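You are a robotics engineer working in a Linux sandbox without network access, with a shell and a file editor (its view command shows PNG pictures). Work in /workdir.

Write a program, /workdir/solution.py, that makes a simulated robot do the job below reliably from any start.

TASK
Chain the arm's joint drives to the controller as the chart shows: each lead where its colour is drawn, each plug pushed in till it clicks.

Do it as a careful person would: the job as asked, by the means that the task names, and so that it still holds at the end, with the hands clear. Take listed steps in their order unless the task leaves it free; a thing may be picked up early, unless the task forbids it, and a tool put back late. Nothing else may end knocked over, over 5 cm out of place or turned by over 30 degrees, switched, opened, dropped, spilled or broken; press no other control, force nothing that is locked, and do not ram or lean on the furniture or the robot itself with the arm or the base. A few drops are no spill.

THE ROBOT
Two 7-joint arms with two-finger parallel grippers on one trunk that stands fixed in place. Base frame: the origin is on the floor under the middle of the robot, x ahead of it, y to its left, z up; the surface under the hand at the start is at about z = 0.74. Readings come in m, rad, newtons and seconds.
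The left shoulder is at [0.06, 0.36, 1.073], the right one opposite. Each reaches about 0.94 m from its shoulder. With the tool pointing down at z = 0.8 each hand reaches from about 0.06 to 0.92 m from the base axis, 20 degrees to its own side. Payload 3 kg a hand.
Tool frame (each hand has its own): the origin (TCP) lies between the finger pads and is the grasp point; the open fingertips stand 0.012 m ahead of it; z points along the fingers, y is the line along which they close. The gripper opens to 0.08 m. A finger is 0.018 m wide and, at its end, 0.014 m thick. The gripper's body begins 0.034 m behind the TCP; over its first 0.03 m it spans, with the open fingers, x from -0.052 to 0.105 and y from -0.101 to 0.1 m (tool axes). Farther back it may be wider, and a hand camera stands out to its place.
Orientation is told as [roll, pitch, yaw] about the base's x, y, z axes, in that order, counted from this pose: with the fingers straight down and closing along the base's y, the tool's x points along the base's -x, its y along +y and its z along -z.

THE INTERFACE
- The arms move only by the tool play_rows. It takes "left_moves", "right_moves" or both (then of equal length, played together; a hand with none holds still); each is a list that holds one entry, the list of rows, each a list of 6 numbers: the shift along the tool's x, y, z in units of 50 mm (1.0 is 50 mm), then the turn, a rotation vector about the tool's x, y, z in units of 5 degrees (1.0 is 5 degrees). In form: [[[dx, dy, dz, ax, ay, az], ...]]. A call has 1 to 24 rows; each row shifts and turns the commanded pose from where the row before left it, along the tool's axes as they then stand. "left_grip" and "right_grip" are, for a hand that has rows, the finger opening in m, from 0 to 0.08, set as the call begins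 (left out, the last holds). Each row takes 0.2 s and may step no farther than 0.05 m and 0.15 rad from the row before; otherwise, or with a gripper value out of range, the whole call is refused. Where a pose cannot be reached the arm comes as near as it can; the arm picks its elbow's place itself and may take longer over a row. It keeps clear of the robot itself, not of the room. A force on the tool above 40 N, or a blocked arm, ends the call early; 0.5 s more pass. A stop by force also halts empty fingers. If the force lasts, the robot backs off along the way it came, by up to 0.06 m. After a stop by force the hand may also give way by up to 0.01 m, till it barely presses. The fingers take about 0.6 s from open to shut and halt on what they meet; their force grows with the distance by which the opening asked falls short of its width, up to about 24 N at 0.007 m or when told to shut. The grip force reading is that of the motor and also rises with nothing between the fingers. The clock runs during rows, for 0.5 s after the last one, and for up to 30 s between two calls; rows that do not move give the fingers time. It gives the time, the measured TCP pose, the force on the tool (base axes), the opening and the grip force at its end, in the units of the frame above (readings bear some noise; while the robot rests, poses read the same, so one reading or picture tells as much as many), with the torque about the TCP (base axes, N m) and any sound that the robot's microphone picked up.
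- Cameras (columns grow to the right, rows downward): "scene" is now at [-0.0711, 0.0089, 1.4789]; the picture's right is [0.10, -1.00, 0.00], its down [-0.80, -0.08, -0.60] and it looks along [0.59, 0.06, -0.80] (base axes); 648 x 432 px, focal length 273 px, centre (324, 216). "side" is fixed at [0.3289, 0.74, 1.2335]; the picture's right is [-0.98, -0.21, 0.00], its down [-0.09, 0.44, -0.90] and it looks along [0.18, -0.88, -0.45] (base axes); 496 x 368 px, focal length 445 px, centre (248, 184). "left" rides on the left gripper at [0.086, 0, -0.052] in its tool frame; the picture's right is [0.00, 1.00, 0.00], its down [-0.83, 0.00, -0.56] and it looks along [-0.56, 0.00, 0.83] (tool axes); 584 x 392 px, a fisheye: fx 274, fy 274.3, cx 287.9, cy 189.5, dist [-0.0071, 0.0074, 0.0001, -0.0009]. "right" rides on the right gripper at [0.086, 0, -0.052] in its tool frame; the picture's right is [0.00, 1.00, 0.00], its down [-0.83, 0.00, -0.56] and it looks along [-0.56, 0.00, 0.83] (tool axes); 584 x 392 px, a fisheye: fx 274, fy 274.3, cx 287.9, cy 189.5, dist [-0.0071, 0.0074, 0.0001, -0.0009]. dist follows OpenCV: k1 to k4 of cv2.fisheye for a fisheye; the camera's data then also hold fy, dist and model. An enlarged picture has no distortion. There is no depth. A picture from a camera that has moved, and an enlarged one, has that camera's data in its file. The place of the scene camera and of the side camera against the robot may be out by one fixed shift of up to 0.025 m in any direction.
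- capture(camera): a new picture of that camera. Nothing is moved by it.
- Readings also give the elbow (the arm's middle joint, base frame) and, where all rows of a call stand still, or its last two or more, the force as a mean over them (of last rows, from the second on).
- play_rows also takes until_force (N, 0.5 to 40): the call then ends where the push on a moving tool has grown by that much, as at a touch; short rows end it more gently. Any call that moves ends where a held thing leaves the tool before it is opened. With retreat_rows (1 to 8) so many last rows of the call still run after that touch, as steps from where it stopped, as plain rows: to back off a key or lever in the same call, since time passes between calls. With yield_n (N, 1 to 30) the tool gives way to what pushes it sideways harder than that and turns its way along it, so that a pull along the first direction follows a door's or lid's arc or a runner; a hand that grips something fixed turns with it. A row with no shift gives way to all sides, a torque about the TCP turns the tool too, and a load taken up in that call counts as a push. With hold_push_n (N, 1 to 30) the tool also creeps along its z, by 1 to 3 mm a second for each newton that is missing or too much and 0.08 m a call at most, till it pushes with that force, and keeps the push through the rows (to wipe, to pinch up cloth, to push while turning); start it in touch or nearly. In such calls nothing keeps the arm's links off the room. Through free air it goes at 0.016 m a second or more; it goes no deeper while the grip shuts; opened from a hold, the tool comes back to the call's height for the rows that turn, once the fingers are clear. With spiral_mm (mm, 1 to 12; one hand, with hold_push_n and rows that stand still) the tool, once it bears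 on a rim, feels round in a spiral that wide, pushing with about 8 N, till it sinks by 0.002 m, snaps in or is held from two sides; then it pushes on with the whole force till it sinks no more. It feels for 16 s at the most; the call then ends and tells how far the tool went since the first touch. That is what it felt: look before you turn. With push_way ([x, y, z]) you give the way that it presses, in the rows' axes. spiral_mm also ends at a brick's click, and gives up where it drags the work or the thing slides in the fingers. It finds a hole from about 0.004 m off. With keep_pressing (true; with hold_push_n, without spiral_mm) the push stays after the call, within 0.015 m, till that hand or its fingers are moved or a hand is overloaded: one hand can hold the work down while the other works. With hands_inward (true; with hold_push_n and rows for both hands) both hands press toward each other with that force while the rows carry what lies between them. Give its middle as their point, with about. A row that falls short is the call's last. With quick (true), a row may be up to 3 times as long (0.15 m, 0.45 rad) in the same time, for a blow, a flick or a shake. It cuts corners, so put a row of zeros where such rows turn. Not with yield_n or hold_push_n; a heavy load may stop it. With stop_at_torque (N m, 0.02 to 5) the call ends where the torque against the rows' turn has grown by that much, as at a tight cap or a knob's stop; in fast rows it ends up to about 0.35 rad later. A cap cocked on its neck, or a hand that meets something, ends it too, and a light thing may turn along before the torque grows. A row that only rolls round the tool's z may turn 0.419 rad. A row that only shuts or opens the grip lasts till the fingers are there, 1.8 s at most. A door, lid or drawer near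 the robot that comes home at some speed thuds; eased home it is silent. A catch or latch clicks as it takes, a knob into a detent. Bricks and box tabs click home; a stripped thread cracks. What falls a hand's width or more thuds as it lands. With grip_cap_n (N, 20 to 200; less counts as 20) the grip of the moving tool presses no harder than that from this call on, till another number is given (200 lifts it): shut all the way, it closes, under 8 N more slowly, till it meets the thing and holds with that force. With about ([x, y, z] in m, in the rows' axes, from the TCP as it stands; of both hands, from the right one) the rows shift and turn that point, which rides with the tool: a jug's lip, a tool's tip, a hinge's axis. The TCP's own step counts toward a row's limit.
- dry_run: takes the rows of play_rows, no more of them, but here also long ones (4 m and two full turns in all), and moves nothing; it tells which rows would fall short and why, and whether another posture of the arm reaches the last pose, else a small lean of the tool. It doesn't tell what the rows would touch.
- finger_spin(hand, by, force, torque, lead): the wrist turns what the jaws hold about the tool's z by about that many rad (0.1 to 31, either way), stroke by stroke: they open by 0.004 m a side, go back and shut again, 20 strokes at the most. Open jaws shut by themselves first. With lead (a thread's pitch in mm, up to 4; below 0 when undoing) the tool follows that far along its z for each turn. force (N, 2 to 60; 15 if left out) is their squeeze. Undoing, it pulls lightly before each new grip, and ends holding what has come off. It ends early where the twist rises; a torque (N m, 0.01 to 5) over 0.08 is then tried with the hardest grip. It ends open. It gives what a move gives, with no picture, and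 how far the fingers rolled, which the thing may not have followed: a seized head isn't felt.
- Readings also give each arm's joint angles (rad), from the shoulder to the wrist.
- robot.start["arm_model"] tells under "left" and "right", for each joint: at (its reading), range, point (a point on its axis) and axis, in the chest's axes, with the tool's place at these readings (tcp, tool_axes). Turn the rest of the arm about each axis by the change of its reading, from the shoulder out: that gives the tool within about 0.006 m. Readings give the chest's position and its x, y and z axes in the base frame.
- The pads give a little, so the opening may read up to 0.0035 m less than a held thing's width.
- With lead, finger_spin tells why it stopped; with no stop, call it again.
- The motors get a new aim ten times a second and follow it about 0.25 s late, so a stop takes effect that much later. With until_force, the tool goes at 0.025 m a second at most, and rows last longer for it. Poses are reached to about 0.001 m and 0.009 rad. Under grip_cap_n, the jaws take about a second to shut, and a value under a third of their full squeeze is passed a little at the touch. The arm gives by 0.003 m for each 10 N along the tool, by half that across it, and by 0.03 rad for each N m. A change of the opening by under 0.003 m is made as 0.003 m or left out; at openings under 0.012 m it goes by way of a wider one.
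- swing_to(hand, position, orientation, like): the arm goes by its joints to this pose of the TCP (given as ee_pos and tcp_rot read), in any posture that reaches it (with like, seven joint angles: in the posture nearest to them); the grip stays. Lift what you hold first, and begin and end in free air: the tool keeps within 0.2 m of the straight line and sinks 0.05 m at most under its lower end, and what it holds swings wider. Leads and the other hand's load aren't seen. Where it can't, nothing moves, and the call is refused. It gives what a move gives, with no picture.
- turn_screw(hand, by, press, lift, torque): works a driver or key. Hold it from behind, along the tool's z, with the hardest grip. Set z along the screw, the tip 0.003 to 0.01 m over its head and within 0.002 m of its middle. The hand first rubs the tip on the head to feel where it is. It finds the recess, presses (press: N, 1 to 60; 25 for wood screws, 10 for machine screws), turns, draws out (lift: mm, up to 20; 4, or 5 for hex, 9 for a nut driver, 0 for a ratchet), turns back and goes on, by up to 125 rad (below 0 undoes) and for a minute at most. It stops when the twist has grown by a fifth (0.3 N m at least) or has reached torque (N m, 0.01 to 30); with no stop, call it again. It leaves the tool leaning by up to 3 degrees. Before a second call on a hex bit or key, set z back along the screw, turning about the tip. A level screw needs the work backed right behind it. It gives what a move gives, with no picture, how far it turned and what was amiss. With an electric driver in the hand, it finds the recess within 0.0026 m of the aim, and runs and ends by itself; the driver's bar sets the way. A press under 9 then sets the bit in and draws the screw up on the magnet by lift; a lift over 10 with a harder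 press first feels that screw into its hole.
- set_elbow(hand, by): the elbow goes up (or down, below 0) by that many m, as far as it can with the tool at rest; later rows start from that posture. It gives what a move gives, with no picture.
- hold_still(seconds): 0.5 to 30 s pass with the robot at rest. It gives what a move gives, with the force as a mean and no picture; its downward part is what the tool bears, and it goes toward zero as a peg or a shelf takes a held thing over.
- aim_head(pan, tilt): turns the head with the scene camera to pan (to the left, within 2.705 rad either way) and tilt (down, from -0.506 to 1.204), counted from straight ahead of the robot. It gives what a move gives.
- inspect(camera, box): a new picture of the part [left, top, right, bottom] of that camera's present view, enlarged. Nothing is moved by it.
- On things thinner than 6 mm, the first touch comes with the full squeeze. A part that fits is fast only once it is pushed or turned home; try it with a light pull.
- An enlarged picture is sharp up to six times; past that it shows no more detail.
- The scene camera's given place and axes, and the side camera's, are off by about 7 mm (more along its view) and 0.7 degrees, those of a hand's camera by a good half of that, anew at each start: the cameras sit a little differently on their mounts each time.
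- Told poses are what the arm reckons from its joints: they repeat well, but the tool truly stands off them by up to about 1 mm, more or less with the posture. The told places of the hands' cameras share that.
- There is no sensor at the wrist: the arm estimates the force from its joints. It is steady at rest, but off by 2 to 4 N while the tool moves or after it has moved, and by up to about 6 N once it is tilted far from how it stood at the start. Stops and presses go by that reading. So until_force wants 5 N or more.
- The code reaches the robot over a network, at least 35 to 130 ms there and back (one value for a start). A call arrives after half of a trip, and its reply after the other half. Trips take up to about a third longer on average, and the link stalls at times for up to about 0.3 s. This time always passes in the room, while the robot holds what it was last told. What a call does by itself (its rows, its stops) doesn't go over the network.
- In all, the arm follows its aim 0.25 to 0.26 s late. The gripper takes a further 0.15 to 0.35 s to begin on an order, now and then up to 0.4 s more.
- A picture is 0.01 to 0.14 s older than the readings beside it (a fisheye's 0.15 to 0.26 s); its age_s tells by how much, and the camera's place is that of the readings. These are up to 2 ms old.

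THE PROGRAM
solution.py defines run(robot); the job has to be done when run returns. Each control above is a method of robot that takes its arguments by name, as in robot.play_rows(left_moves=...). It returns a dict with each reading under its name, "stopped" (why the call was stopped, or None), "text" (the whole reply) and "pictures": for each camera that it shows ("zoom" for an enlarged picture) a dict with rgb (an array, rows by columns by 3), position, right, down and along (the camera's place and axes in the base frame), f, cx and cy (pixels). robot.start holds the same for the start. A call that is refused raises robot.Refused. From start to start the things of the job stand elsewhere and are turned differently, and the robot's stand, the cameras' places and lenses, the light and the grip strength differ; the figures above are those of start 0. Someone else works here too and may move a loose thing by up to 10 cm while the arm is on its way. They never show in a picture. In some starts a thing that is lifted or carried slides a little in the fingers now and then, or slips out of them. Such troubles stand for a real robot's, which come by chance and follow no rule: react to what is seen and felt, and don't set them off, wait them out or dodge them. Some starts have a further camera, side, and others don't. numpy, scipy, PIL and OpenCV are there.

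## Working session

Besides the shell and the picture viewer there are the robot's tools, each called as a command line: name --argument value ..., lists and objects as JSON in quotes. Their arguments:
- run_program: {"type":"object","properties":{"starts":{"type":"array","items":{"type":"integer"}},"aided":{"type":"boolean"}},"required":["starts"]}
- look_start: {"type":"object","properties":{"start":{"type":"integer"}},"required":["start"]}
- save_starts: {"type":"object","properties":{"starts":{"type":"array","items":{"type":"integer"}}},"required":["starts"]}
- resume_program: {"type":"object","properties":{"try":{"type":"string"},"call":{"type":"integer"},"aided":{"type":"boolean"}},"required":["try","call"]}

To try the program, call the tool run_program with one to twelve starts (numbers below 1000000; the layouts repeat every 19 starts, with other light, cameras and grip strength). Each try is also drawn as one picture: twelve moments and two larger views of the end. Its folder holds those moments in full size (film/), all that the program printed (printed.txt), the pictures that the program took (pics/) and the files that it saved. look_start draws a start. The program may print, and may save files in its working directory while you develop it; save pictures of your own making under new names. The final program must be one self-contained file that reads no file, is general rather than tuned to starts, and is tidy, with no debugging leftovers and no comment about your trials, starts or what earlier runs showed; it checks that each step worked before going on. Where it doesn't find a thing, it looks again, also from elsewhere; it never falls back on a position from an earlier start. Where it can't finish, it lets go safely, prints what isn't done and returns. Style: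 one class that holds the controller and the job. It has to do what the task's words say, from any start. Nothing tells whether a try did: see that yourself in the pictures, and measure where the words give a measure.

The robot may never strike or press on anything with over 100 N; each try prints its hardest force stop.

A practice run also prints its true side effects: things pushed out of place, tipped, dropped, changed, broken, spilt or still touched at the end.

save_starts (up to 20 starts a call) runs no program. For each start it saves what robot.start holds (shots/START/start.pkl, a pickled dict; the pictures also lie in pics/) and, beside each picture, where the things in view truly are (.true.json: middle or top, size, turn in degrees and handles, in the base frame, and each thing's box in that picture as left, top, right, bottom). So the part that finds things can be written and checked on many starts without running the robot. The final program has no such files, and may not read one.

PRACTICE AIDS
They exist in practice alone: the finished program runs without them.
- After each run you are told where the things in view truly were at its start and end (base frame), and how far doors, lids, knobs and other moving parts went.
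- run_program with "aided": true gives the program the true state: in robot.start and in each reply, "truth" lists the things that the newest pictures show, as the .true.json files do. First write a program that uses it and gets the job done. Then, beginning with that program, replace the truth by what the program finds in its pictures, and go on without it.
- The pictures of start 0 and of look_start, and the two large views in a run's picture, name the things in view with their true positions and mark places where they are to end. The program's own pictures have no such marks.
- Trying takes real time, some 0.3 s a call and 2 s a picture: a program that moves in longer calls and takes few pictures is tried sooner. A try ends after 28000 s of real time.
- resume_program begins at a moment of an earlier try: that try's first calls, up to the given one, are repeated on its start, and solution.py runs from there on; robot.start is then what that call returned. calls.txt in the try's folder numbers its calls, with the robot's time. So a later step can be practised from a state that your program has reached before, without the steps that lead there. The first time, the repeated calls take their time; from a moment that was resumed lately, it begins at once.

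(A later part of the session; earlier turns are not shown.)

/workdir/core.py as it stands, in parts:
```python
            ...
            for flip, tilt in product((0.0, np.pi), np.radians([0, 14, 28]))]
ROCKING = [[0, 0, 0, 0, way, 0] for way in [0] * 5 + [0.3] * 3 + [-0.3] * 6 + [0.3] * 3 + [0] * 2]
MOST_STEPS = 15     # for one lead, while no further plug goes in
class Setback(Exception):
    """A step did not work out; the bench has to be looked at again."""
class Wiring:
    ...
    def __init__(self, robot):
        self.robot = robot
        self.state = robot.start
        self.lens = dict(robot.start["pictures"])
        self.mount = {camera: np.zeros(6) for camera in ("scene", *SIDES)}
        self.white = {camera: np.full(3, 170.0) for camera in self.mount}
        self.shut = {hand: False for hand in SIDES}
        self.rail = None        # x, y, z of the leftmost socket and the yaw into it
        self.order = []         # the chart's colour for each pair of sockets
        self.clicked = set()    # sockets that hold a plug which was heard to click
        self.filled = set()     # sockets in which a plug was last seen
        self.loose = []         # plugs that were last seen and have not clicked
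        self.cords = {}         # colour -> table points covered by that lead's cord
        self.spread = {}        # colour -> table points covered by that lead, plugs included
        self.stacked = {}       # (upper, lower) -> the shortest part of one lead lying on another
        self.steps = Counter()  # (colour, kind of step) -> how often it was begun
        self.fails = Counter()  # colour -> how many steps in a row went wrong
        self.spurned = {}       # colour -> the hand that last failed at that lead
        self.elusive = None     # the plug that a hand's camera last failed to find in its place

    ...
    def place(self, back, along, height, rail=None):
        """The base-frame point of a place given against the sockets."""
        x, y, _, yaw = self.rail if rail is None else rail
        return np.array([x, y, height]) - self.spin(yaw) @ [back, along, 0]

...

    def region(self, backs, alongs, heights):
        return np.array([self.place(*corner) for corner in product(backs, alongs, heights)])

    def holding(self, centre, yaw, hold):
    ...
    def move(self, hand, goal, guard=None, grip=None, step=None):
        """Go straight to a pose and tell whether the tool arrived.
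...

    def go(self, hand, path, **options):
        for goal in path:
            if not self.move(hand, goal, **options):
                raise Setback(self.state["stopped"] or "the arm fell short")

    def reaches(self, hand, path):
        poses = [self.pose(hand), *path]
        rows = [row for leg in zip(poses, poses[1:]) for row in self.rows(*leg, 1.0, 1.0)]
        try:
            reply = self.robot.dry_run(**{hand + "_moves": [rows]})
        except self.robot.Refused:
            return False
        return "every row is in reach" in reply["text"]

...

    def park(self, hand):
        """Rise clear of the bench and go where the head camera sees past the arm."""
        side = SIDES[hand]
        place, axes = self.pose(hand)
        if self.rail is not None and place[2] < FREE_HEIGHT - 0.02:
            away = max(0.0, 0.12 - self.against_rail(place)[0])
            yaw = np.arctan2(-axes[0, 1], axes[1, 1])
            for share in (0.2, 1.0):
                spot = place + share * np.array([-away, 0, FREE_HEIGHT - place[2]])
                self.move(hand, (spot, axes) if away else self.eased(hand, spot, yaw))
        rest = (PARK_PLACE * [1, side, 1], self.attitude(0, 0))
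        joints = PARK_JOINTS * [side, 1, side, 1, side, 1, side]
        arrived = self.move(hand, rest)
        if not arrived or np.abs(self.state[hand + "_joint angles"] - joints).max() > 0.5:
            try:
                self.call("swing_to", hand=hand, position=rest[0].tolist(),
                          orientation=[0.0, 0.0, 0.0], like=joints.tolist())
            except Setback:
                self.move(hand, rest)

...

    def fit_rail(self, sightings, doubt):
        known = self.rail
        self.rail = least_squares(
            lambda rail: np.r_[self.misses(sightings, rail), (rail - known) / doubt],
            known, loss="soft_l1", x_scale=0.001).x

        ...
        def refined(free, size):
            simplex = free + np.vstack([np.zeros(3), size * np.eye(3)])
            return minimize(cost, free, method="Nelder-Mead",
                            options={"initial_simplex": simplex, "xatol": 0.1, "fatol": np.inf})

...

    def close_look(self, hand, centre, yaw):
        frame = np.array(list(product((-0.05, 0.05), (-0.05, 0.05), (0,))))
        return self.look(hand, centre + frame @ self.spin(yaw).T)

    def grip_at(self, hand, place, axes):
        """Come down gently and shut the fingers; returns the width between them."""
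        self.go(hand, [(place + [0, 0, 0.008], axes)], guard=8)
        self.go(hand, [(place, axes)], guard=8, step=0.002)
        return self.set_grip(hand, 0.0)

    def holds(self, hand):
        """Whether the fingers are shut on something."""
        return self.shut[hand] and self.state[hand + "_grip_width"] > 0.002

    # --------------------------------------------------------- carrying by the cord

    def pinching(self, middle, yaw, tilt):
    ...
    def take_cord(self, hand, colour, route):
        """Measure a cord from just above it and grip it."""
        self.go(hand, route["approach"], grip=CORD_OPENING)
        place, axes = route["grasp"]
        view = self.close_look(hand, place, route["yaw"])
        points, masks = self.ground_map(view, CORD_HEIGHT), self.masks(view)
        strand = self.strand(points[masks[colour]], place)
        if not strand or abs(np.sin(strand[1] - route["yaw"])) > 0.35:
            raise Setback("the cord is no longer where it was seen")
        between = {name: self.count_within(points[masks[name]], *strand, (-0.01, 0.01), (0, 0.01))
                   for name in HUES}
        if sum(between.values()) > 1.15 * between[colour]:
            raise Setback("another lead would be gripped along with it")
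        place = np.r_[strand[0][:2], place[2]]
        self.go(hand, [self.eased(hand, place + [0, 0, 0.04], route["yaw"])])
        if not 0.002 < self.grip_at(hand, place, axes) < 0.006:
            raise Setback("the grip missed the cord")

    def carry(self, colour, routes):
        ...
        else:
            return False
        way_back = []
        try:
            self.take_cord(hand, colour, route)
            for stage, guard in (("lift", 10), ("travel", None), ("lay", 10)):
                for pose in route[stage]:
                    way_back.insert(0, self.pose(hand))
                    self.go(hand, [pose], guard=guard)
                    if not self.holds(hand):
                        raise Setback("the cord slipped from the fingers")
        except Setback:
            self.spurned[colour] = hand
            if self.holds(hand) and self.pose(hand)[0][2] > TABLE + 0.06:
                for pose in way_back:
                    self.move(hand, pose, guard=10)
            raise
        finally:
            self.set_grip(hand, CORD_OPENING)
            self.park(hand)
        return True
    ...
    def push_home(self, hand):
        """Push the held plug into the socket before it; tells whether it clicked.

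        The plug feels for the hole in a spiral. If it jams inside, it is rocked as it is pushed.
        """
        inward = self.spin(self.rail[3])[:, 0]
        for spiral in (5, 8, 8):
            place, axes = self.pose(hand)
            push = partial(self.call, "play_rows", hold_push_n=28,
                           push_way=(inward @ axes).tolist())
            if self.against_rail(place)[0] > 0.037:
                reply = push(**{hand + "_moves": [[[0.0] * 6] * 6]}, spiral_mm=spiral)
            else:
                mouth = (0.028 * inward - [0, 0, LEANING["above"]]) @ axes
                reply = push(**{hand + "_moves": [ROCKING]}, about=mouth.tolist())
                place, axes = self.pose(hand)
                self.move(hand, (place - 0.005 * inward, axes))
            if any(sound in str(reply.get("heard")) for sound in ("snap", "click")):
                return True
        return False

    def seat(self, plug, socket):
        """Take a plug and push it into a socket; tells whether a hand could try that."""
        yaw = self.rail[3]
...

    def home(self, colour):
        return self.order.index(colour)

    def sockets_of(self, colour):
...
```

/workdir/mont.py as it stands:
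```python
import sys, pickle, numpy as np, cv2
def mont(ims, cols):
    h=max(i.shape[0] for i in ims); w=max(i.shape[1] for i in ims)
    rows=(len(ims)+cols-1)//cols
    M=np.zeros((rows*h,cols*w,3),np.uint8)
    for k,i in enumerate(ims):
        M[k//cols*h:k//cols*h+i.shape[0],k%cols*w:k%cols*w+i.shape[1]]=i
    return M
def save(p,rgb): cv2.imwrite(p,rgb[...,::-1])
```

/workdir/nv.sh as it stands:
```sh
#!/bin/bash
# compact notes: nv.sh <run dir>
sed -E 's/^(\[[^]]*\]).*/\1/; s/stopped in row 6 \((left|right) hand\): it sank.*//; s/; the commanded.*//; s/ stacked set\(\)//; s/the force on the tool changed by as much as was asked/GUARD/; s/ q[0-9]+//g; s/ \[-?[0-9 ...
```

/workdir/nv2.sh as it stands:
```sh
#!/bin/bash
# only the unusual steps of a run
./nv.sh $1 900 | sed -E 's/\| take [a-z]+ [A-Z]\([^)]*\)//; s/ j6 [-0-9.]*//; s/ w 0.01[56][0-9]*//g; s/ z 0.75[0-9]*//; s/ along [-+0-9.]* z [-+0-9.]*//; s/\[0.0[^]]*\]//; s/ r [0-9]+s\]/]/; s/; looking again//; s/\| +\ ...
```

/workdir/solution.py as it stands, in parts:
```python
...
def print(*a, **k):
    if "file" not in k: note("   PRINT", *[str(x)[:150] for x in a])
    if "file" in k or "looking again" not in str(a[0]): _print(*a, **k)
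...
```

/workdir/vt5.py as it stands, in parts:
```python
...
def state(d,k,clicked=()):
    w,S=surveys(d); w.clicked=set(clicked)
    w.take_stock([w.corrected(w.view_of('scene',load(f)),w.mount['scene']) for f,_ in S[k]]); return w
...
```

```bash
cd /workdir; for d in runs/027_*; do echo "== $d $(grep -c 'push True' $d/notes.txt) clicks, $(grep -c BRING $d/notes.txt) brings, $(grep '^chart' $d/notes.txt) $(grep '^rail' $d/notes.txt | cut -c1-40)"; ./nv2.sh $d 230 | grep -E "PRINT.*lead:|miss|SHIFT|DRAG|no route|False|\!|UNHOOK|LAYFLAT"; done; ls runs/027_start1902 runs/027_start1902/film; grep -h "push" runs/027_*/notes.txt | awk '{print $4}' | sort -n | sed -n '1p;$p'
```

```text
== runs/027_start10465 8 clicks, 6 brings, chart ['yellow', 'blue', 'red', 'green'] rail [559.7 237.  774.    1.1] scene [ 1
== runs/027_start11416 8 clicks, 5 brings, chart ['yellow', 'blue', 'red', 'green'] rail [562.4 287.7 774.1  -5.8] scene [ 2
[335s] SEAT R(66,396 y-23) in 5  | ! play_rows t=379.8 heard=snap None | push True back 26.6
== runs/027_start12367 8 clicks, 5 brings, chart ['yellow', 'blue', 'red', 'green'] rail [611.3 287.5 773.9  -3.7] scene [ 1
== runs/027_start1902 8 clicks, 5 brings, chart ['yellow', 'blue', 'red', 'green'] rail [711.  287.2 774.1   1.9] scene [  
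== runs/027_start2857 8 clicks, 6 brings, chart ['yellow', 'blue', 'red', 'green'] rail [510.2 238.6 774.6   4.5] scene [-1
== runs/027_start3808 8 clicks, 6 brings, chart ['yellow', 'blue', 'red', 'green'] rail [560.4 188.3 774.4   2. ] scene [  
== runs/027_start4759 8 clicks, 6 brings, chart ['yellow', 'blue', 'red', 'green'] rail [6.103e+02 1.895e+02 7.742e+02 7.00
== runs/027_start5710 8 clicks, 5 brings, chart ['yellow', 'blue', 'red', 'green'] rail [708.4 288.  774.3   4.2] scene [ 7
== runs/027_start6661 8 clicks, 5 brings, chart ['yellow', 'blue', 'red', 'green'] rail [660.3 289.6 774.3   2.5] scene [-5
== runs/027_start7612 8 clicks, 6 brings, chart ['yellow', 'blue', 'red', 'green'] rail [659.8 238.1 773.9   2. ] scene [-8
== runs/027_start8563 8 clicks, 5 brings, chart ['yellow', 'blue', 'red', 'green'] rail [658.7 289.6 774.    3. ] scene [-6
[391s] SEAT Y(94,125 y-37) in 1  | push True back 29.4 | ! | None SHORT | ! | None SHORT | miss left [0.33 0.58 1.08] err [ 187.6 -353. | -94. ] {} [0.429, 0.147, -0.045, 2.08, 2.878, -0.569, -2.56]
[466s] SEAT G(71,544 y-24) in 7  | ! | stopped in row 3: the held thing left the tool | PRINT green lead: the plug slipped from the fingers
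== runs/027_start9514 8 clicks, 6 brings, chart ['yellow', 'blue', 'red', 'green'] rail [ 5.620e+02  3.881e+02  7.744e+02 -
runs/027_start1902:
calib.pkl
calls.log
calls.txt
film
film.png
notes.txt
pics
printed.txt
solution.py

runs/027_start1902/film:
00_0s.png
01_24s.png
02_46s.png
03_86s.png
04_113s.png
05_144s.png
06_180s.png
07_229s.png
08_285s.png
09_393s.png
10_491s.png
11_608s.png
25.5
30.9grep: warning: stray \ before !
grep: warning: stray \ before !
grep: warning: stray \ before !
grep: warning: stray \ before !
grep: warning: stray \ before !
grep: warning: stray \ before !
grep: warning: stray \ before !
grep: warning: stray \ before !
grep: warning: stray \ before !
grep: warning: stray \ before !
grep: warning: stray \ before !
grep: warning: stray \ before !
```

```bash
cd /workdir && ./nv.sh runs/027_start8563 420 | sed -n '6,16p'; grep -n "left the tool" runs/027_start8563/calls.log | cut -c1-20; n=$(grep -n "left the tool" runs/027_start8563/calls.log | head -1 | cut -d: -f1); sed -n "$((n-2)),$((n+2))p" runs/027_start8563/calls.log | cut -c1-620; echo; m=$(grep -n "out of reach" runs/027_start8563/calls.log | head -1 | cut -d: -f1); sed -n "$((m-3)),$((m+2))p" runs/027_start8563/calls.log | cut -c1-760; python top.py runs/027_start8563 ":15" 3
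```

```text
[257s r 383s] SEAT R(64,395 y-21) in 5 | take right R(64,395 y-21) j6 0.262 | push True back 28.1 along +0.6 z +9.4
[292s r 431s] BRING green to 485 | cord right [238. 214.] b238 moved 0.3
[357s r 543s] SEAT Y(92,2 y-5) in 0 | take left Y(93,1 y-5) j6 -0.447 | push True back 29.2 along +0.9 z +8.9
[391s r 586s] SEAT Y(94,125 y-37) in 1 | take left Y(95,123 y-35) j6 -0.424 | push True back 29.4 along +1.1 z +12.8 | ! | None SHORT | ! | None SHORT | miss left [0.33 0.58 1.08] err [ 187.6 -353. | -94. ] {} [0.429, 0.147, -0.045, 2.08, 2.878, -0.569, -2.56]
[430s r 640s] SEAT G(94,430 y3) in 6 | take right G(95,430 y3) j6 -0.386 | push True back 28.6 along +0.7 z +9.8
[466s r 692s] SEAT G(71,544 y-24) in 7 | take right G(72,544 y-23) j6 -0.208 | ! | stopped in row 3: the held thing left the tool | PRINT green lead: the plug slipped from the fingers; looking again
[499s r 727s] SEAT G(64,548 y-24) in 7 | dl | take right G(64,549 y-25) j6 -0.124 | push True back 28.2 along +0.8 z +9.7
[533s r 775s] BRING blue to 195 | cord left [ 214. -115.] b236 moved 1.6
[594s r 884s] SEAT B(88,139 y2) in 2 | take left B(90,139 y3) j6 -0.258 | push True back 28.4 along +0.9 z +9.4
[629s r 929s] SEAT B(69,256 y-22) in 3 | take left B(71,255 y-22) j6 -0.195 | push True back 29.5 along +1.0 z +9.5
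[670s r 980s] | PRINT All leads are plugged in.
270:270 play_rows {'
268 play_rows {'right_moves': 1, 'right_grip': 0.0} clock: 481.1 | left_ee_pos: [0.33, 0.5801, 1.0796] | left_tcp_rot: [0.0, -0.001, 0.0] | left_wrist_force: [-1.0, 1.5, -1.0] | left_mean force: [-0.71, 1.72, -0.36] | left_moment: [-0.16, -0.1, -0.09] | left_grip_width: 0.0251 | left_finger_force: 0.0 | left_joint angles: [-0.152, -0.719, -0.475, 2.639, -0.332, 1.183, -0.393] | left_elbow: [-0.0971, 0.3737, 1.3592] | right_ee_pos: [0.5762, -0.2497, 0.7554] | right_tcp_rot: [0.005, -0.457, -0.417] | right_wrist_force: [-1.3, -0.9, -0.9] | right_mean force: [-1.15, -0.23, -0.94] | right_moment: [-0.03, -0.08, 0.06]
269 play_rows {'right_moves': 3, 'until_force': 10} clock: 482.5 | left_ee_pos: [0.3299, 0.5803, 1.0796] | left_tcp_rot: [0.0, -0.001, 0.0] | left_wrist_force: [-0.3, 1.6, -1.2] | left_moment: [-0.2, 0.08, 0.03] | left_grip_width: 0.0251 | left_finger_force: 0.0 | left_joint angles: [-0.154, -0.719, -0.476, 2.639, -0.332, 1.183, -0.393] | left_elbow: [-0.0971, 0.3737, 1.3592] | right_ee_pos: [0.5762, -0.2496, 0.7755] | right_tcp_rot: [0.002, -0.454, -0.421] | right_wrist_force: [-0.1, -0.6, -1.8] | right_moment: [-0.05, -0.05, -0.1] | right_grip_width: 0.0163 | right_finger_force: 26.5 | right_joint angles: [0.85
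270 play_rows {'right_moves': 3, 'until_force': 10} clock: 484.5 | left_ee_pos: [0.3299, 0.5802, 1.0796] | left_tcp_rot: [0.0, -0.001, 0.0] | left_wrist_force: [0.0, 0.8, -0.9] | left_moment: [-0.12, 0.06, 0.09] | left_grip_width: 0.0251 | left_finger_force: 0.1 | left_joint angles: [-0.154, -0.719, -0.476, 2.639, -0.332, 1.183, -0.393] | left_elbow: [-0.0971, 0.3737, 1.3592] | right_ee_pos: [0.5683, -0.2506, 0.803] | right_tcp_rot: [-0.005, -0.456, -0.417] | right_wrist_force: [-0.7, 0.8, -0.9] | right_moment: [-0.14, -0.11, 0.02] | right_grip_width: 0.0 | right_finger_force: 20.2 | right_joint angles: [0.876, 0
271 play_rows {'right_moves': 6, 'until_force': 10} clock: 486.4 | left_ee_pos: [0.3297, 0.5801, 1.0797] | left_tcp_rot: [0.0, -0.001, 0.0] | left_wrist_force: [-1.2, -0.4, -1.9] | left_moment: [0.02, -0.1, -0.02] | left_grip_width: 0.0251 | left_finger_force: 0.0 | left_joint angles: [-0.154, -0.719, -0.476, 2.639, -0.332, 1.183, -0.393] | left_elbow: [-0.0971, 0.3737, 1.3592] | right_ee_pos: [0.5873, -0.2472, 0.8026] | right_tcp_rot: [0.003, -0.454, 0.002] | right_wrist_force: [-0.4, 0.6, -0.7] | right_moment: [-0.06, 0.05, 0.02] | right_grip_width: 0.0 | right_finger_force: 19.9 | right_joint angles: [0.771, 0
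272 play_rows {'right_moves': 3, 'until_force': 10} clock: 488.0 | left_ee_pos: [0.3298, 0.5803, 1.0796] | left_tcp_rot: [0.0, -0.001, 0.0] | left_wrist_force: [-1.2, 0.0, -1.9] | left_moment: [-0.02, -0.12, 0.05] | left_grip_width: 0.0251 | left_finger_force: 0.0 | left_joint angles: [-0.154, -0.719, -0.476, 2.639, -0.332, 1.183, -0.393] | left_elbow: [-0.0971, 0.3737, 1.3592] | right_ee_pos: [0.6028, -0.246, 0.7896] | right_tcp_rot: [-0.007, -0.452, 0.004] | right_wrist_force: [-1.5, 0.5, -1.2] | right_moment: [-0.04, -0.17, -0.09] | right_grip_width: 0.0 | right_finger_force: 19.9 | right_joint angles: [0.709,

230 play_rows {'left_moves': 1, 'left_grip': 0.025} clock: 419.9 | left_ee_pos: [0.6296, 0.1872, 0.7855] | left_tcp_rot: [0.01, -0.41, -0.005] | left_wrist_force: [-1.4, 0.8, -1.7] | left_mean force: [-1.25, 1.25, -1.07] | left_moment: [-0.19, -0.03, 0.02] | left_grip_width: 0.0251 | left_finger_force: 0.1 | left_joint angles: [0.054, 0.829, 0.518, 1.803, 1.833, -0.538, -1.641] | left_elbow: [0.3392, 0.304, 1.2342] | right_ee_pos: [0.3297, -0.5801, 1.0796] | right_tcp_rot: [0.0, -0.002, 0.002] | right_wrist_force: [-1.5, -0.2, -0.7] | right_mean force: [-1.46, -0.3, -0.89] | right_moment: [0.07, -0.02, -0.07] | right_grip_width: 0.0182 | right_finger_force: 0.0 | right_joint angles: [-0.267, -0.689, -0.377, 2.644, -0.257, 1.161, -0.461] | right_elbow
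231 play_rows {'left_moves': 2} clock: 421.0 | left_ee_pos: [0.6111, 0.1872, 0.8252] | left_tcp_rot: [0.011, -0.412, -0.005] | left_wrist_force: [0.7, 1.2, -1.8] | left_moment: [-0.03, 0.17, -0.19] | left_grip_width: 0.0251 | left_finger_force: 0.1 | left_joint angles: [0.103, 0.689, 0.461, 1.873, 2.005, -0.506, -1.742] | left_elbow: [0.313, 0.2969, 1.27] | right_ee_pos: [0.3299, -0.5801, 1.0796] | right_tcp_rot: [0.0, -0.002, 0.002] | right_wrist_force: [-2.1, 1.0, -0.5] | right_moment: [-0.19, -0.05, -0.02] | right_grip_width: 0.0182 | right_finger_force: 0.1 | right_joint angles: [-0.267, -0.688, -0.377, 2.644, -0.257, 1.161, -0.461] | right_elbow: [-0.0848, -0.352, 1.3659] | left joints allow a turn about the tool's z of: [1.92, -4.538] | chest p
232 play_rows {'left_moves': 5} clock: 423.0 | left_ee_pos: [0.5395, 0.1876, 0.9781] | left_tcp_rot: [0.005, -0.417, -0.003] | left_wrist_force: [-0.9, 2.7, -1.5] | left_moment: [-0.3, 0.03, -0.15] | left_grip_width: 0.0251 | left_finger_force: 0.1 | left_joint angles: [0.583, 0.244, -0.134, 1.974, 2.857, -0.569, -2.471] | left_elbow: [0.196, 0.2829, 1.36] | right_ee_pos: [0.3296, -0.5801, 1.0796] | right_tcp_rot: [0.0, -0.002, 0.002] | right_wrist_force: [-2.6, 1.0, -0.8] | right_moment: [-0.06, -0.07, 0.02] | right_grip_width: 0.0182 | right_finger_force: 0.1 | right_joint angles: [-0.267, -0.689, -0.377, 2.644, -0.257, 1.161, -0.461] | right_elbow: [-0.0848, -0.352, 1.3659] | left joints allow a turn about the tool's z of: [1.047, -4.538] | chest 
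233 play_rows {'left_moves': 14} clock: 423.8 | left_ee_pos: [0.5339, 0.1976, 0.9804] | left_tcp_rot: [0.005, -0.408, -0.004] | left_wrist_force: [-0.3, 1.1, -2.2] | left_moment: [-0.11, -0.14, 0.08] | left_grip_width: 0.0251 | left_finger_force: 0.0 | left_joint angles: [0.559, 0.22, -0.126, 2.0, 2.869, -0.571, -2.499] | left_elbow: [0.1921, 0.2899, 1.3641] | left hand out of reach, approached as far as the arm can: row 1 (row 1: joint 5, 6 at its end (1 is at the shoulder); short by 0.021 m and 0.035 rad) | right_ee_pos: [0.3297, -0.5799, 1.0797] | right_tcp_rot: [0.0, -0.002, 0.002] | right_wrist_force: [-2.6, 1.3, -0.8] | right_moment: [0.0, -0.28, -0.01] | right_grip_width: 0.0182 | right_finger_force: 0.0 | right_joint angles: [-0.267, -0.688, 
234 play_rows {'left_moves': 13} clock: 424.8 | left_ee_pos: [0.5176, 0.227, 0.986] | left_tcp_rot: [0.005, -0.391, -0.004] | left_wrist_force: [-1.9, 0.4, -2.1] | left_moment: [-0.1, -0.11, -0.15] | left_grip_width: 0.0251 | left_finger_force: 0.0 | left_joint angles: [0.429, 0.147, -0.045, 2.08, 2.878, -0.569, -2.56] | left_elbow: [0.177, 0.3101, 1.3742] | left hand out of reach, approached as far as the arm can: row 2 (row 2: joint 5, 6 at its end (1 is at the shoulder); short by 0.034 m and 0.035 rad) | right_ee_pos: [0.3299, -0.5802, 1.0794] | right_tcp_rot: [0.0, -0.002, 0.002] | right_wrist_force: [-2.4, -0.1, -0.7] | right_moment: [0.09, -0.25, 0.02] | right_grip_width: 0.0182 | right_finger_force: 0.1 | right_joint angles: [-0.267, -0.688, -
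235 swing_to {'hand': 'left', 'position': [0.33, 0.58, 1.08], 'orientation': [0.0, 0.0, 0.0], 'like': [-0.14, -0.73, -0.49, 2.64, -0.34, 1.19, -0.39]} clock: 429.9 | left_ee_pos: [0.3295, 0.58, 1.0796] | left_tcp_rot: [0.0, -0.001, 0.0] | left_wrist_force: [-0.5, 1.0, -1.5] | left_moment: [-0.1, -0.01, 0.1] | left_grip_width: 0.0251 | left_finger_force: 0.0 | left_joint angles: [-0.152, -0.721, -0.476, 2.641, -0.333, 1.183, -0.391] | left_elbow: [-0.0971, 0.3737, 1.3592] | right_ee_pos: [0.3299, -0.58, 1.0794] | right_tcp_rot: [0.0, -0.002, 0.002] | right_wrist_force: [-2.5, 1.2, -1.2] | right_moment: [-0.12, -0.2, -0.09] | right_grip_width: 0.0182 | right_finger_force: 0.1 | right_joint angles: [-0.267, -0.688, -0.377, 2.644, -0.257, 1.161, -0.461] 
15 15
```

View /workdir/view/m1.png

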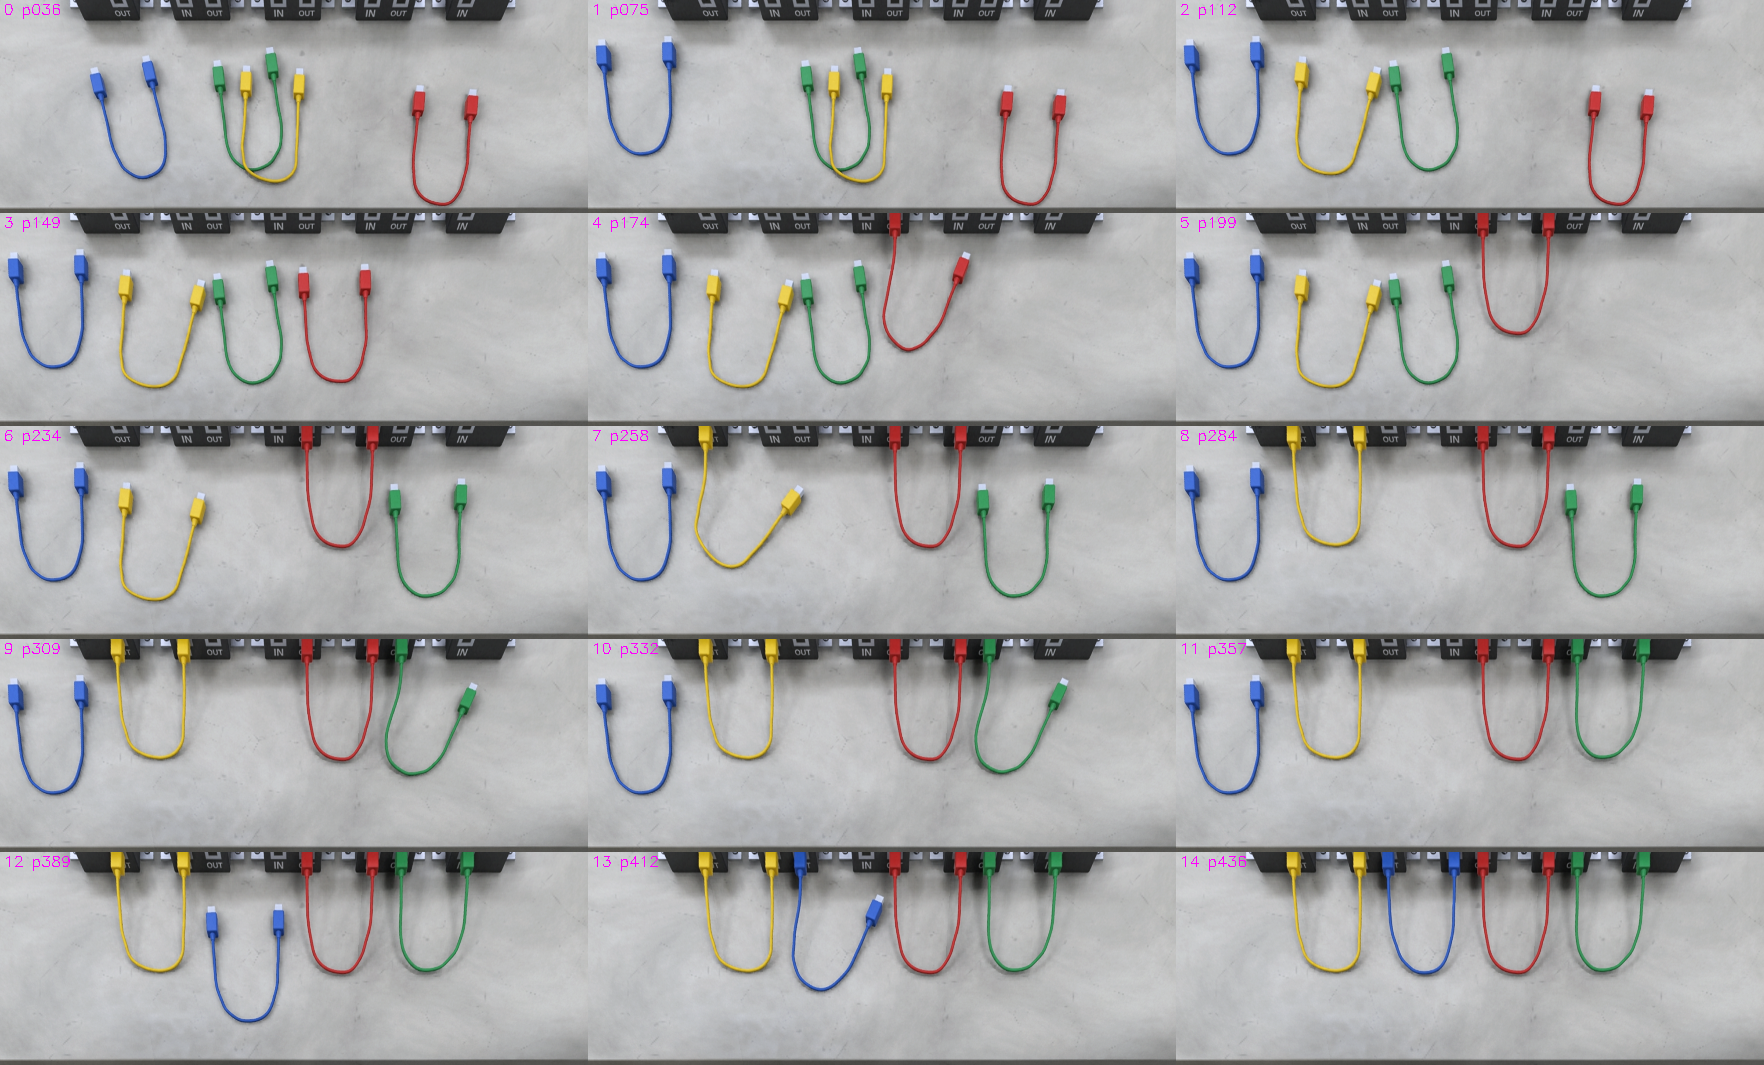

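```bash
cd /workdir && cat > patch7.py <<'EOF'
s=open('core.py').read()
def rep(a,b):
    global s
    assert s.count(a)==1,(s.count(a),a)
    s=s.replace(a,b)
rep('''    def go(self, hand, path, **options):
        for goal in path:
            if not self.move(hand, goal, **options):
                raise Setback(self.state["stopped"] or "the arm fell short")

    def reaches(self, hand, path):
''','''    def go(self, hand, path, **options):
        """Follow a path; it is a setback to stop short of it or to lose what the hand holds."""
        loaded = self.holds(hand)
        for goal in path:
            arrived = self.move(hand, goal, **options)
            if loaded and not self.holds(hand):
                raise Setback("it slipped from the fingers")
            if not arrived:
                raise Setback(self.state["stopped"] or "the arm fell short")

    def reaches(self, hand, path):
        """Whether the arm could follow a path from where it stands."""
''')
rep('''                    self.go(hand, [pose], guard=guard)
                    if not self.holds(hand):
                        raise Setback("the cord slipped from the fingers")
''','''                    self.go(hand, [pose], guard=guard)
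''')
rep('''            if not self.holds(hand):
                raise Setback("the plug slipped from the fingers")
            if not self.push_home(hand):
''','''            if not self.holds(hand):
                raise Setback("it slipped from the fingers")
            if not self.push_home(hand):
''')
rep('''            if any(sound in str(reply.get("heard")) for sound in ("snap", "click")):
                return True
        return False
''','''            if any(sound in str(reply.get("heard")) for sound in ("snap", "click")):
                return True
            if not self.holds(hand):
                break
        return False
''')
rep('''    def holds(self, hand):
        """Whether the fingers are shut on something."""
        return self.shut[hand] and self.state[hand + "_grip_width"] > 0.002

''','')
rep('''    def park(self, hand):
''','''    def holds(self, hand):
        """Whether the fingers are shut on something."""
        return self.shut[hand] and self.state[hand + "_grip_width"] > 0.002

    def park(self, hand):
''')
rep('''        self.steps = Counter()  # (colour, kind of step) -> how often it was begun
''','''        self.steps = Counter()  # kind of step, mostly with a colour -> how often it was taken
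''')
rep('''ROCKING = [[0, 0''','''# Rows that pitch a plug up and down while it is pushed.
ROCKING = [[0, 0''')
open('core.py','w').write(s)
EOF
python patch7.py && python -c "import core" && awk 'length>100' core.py; python -m pyflakes core.py 2>/dev/null; grep -n -i -E "start [0-9]|trial|layout|debug|truth|open\(|TODO" core.py; grep -h -o "right_grip_width: 0.00[0-9]*\|left_grip_width: 0.00[0-9]*" runs/02[147]_*/calls.log | awk '{print $2}' | sort -n | uniq -c | head -20
```

```text
507:        trials = [np.array([0, 0, 20 * yaw]) for yaw in np.radians(np.arange(0, 360, 15))]
508:        starts = [min(trials[first:first + 6], key=cost) for first in range(0, 24, 6)]
     32 0.0025
     78 0.0027
     16 0.0028
    151 0.0029
    135 0.003
    206 0.0031
    560 0.0032
    337 0.0033
    451 0.0034
    522 0.0035
    412 0.0036
     78 0.0037
    221 0.0038
     60 0.0039
     30 0.004
```

```bash
cd /workdir && python - <<'EOF'
s=open('core.py').read()
def rep(a,b):
    global s
    assert s.count(a)==1,(s.count(a),a)
    s=s.replace(a,b)
rep('''        trials = [np.array([0, 0, 20 * yaw]) for yaw in np.radians(np.arange(0, 360, 15))]
        starts = [min(trials[first:first + 6], key=cost) for first in range(0, 24, 6)]
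        best = min((refined(start, 3.0) for start in starts), key=lambda result: result.fun)
''','''        turned = [np.array([0, 0, 20 * yaw]) for yaw in np.radians(np.arange(0, 360, 15))]
        guesses = [min(turned[first:first + 6], key=cost) for first in range(0, 24, 6)]
        best = min((refined(guess, 3.0) for guess in guesses), key=lambda result: result.fun)
''')
rep('''self.state[hand + "_grip_width"] > 0.002
''','''self.state[hand + "_grip_width"] > 0.001
''')
rep('''if not 0.002 < self.grip_at(hand, place, axes) < 0.006:''','''if not 0.001 < self.grip_at(hand, place, axes) < 0.006:''')
rep('''    def region(self, backs, alongs, heights):
''','''    def region(self, backs, alongs, heights):
        """The corners of a box given against the sockets."""
''')
rep('''    def fit_rail(self, sightings, doubt):
''','''    def fit_rail(self, sightings, doubt):
        """Improve the sockets' place by these sightings; `doubt` is how far it may be out."""
''')
rep('''    def close_look(self, hand, centre, yaw):
''','''    def close_look(self, hand, centre, yaw):
        """A hand camera's enlarged view of the table round a place."""
''')
rep('''    def home(self, colour):
''','''    def home(self, colour):
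        """The slot before the pair of sockets that the chart gives to this colour."""
''')
open('core.py','w').write(s)
EOF
cp core.py core_v7.py && cp core.py solution.py && python -c "import solution" && awk 'length>100' solution.py; wc -l solution.py; python -c "
print([(s,s%19) for s in (19000+0, 21871+18-21871%19, 30001-30001%19+1, 41003-41003%19+3, 52007-52007%19+4, 63011-63011%19+5, 74017-74017%19+6, 85021-85021%19+8, 96023-96023%19+13, 107033-107033%19+14, 218039-218039%19+7, 329047-329047%19+18)])"
```

```text
1229 solution.py
[(19000, 0), (21887, 18), (30002, 1), (41005, 3), (52007, 4), (63009, 5), (74011, 6), (85014, 8), (96020, 13), (107041, 14), (218032, 7), (329060, 18)]
```

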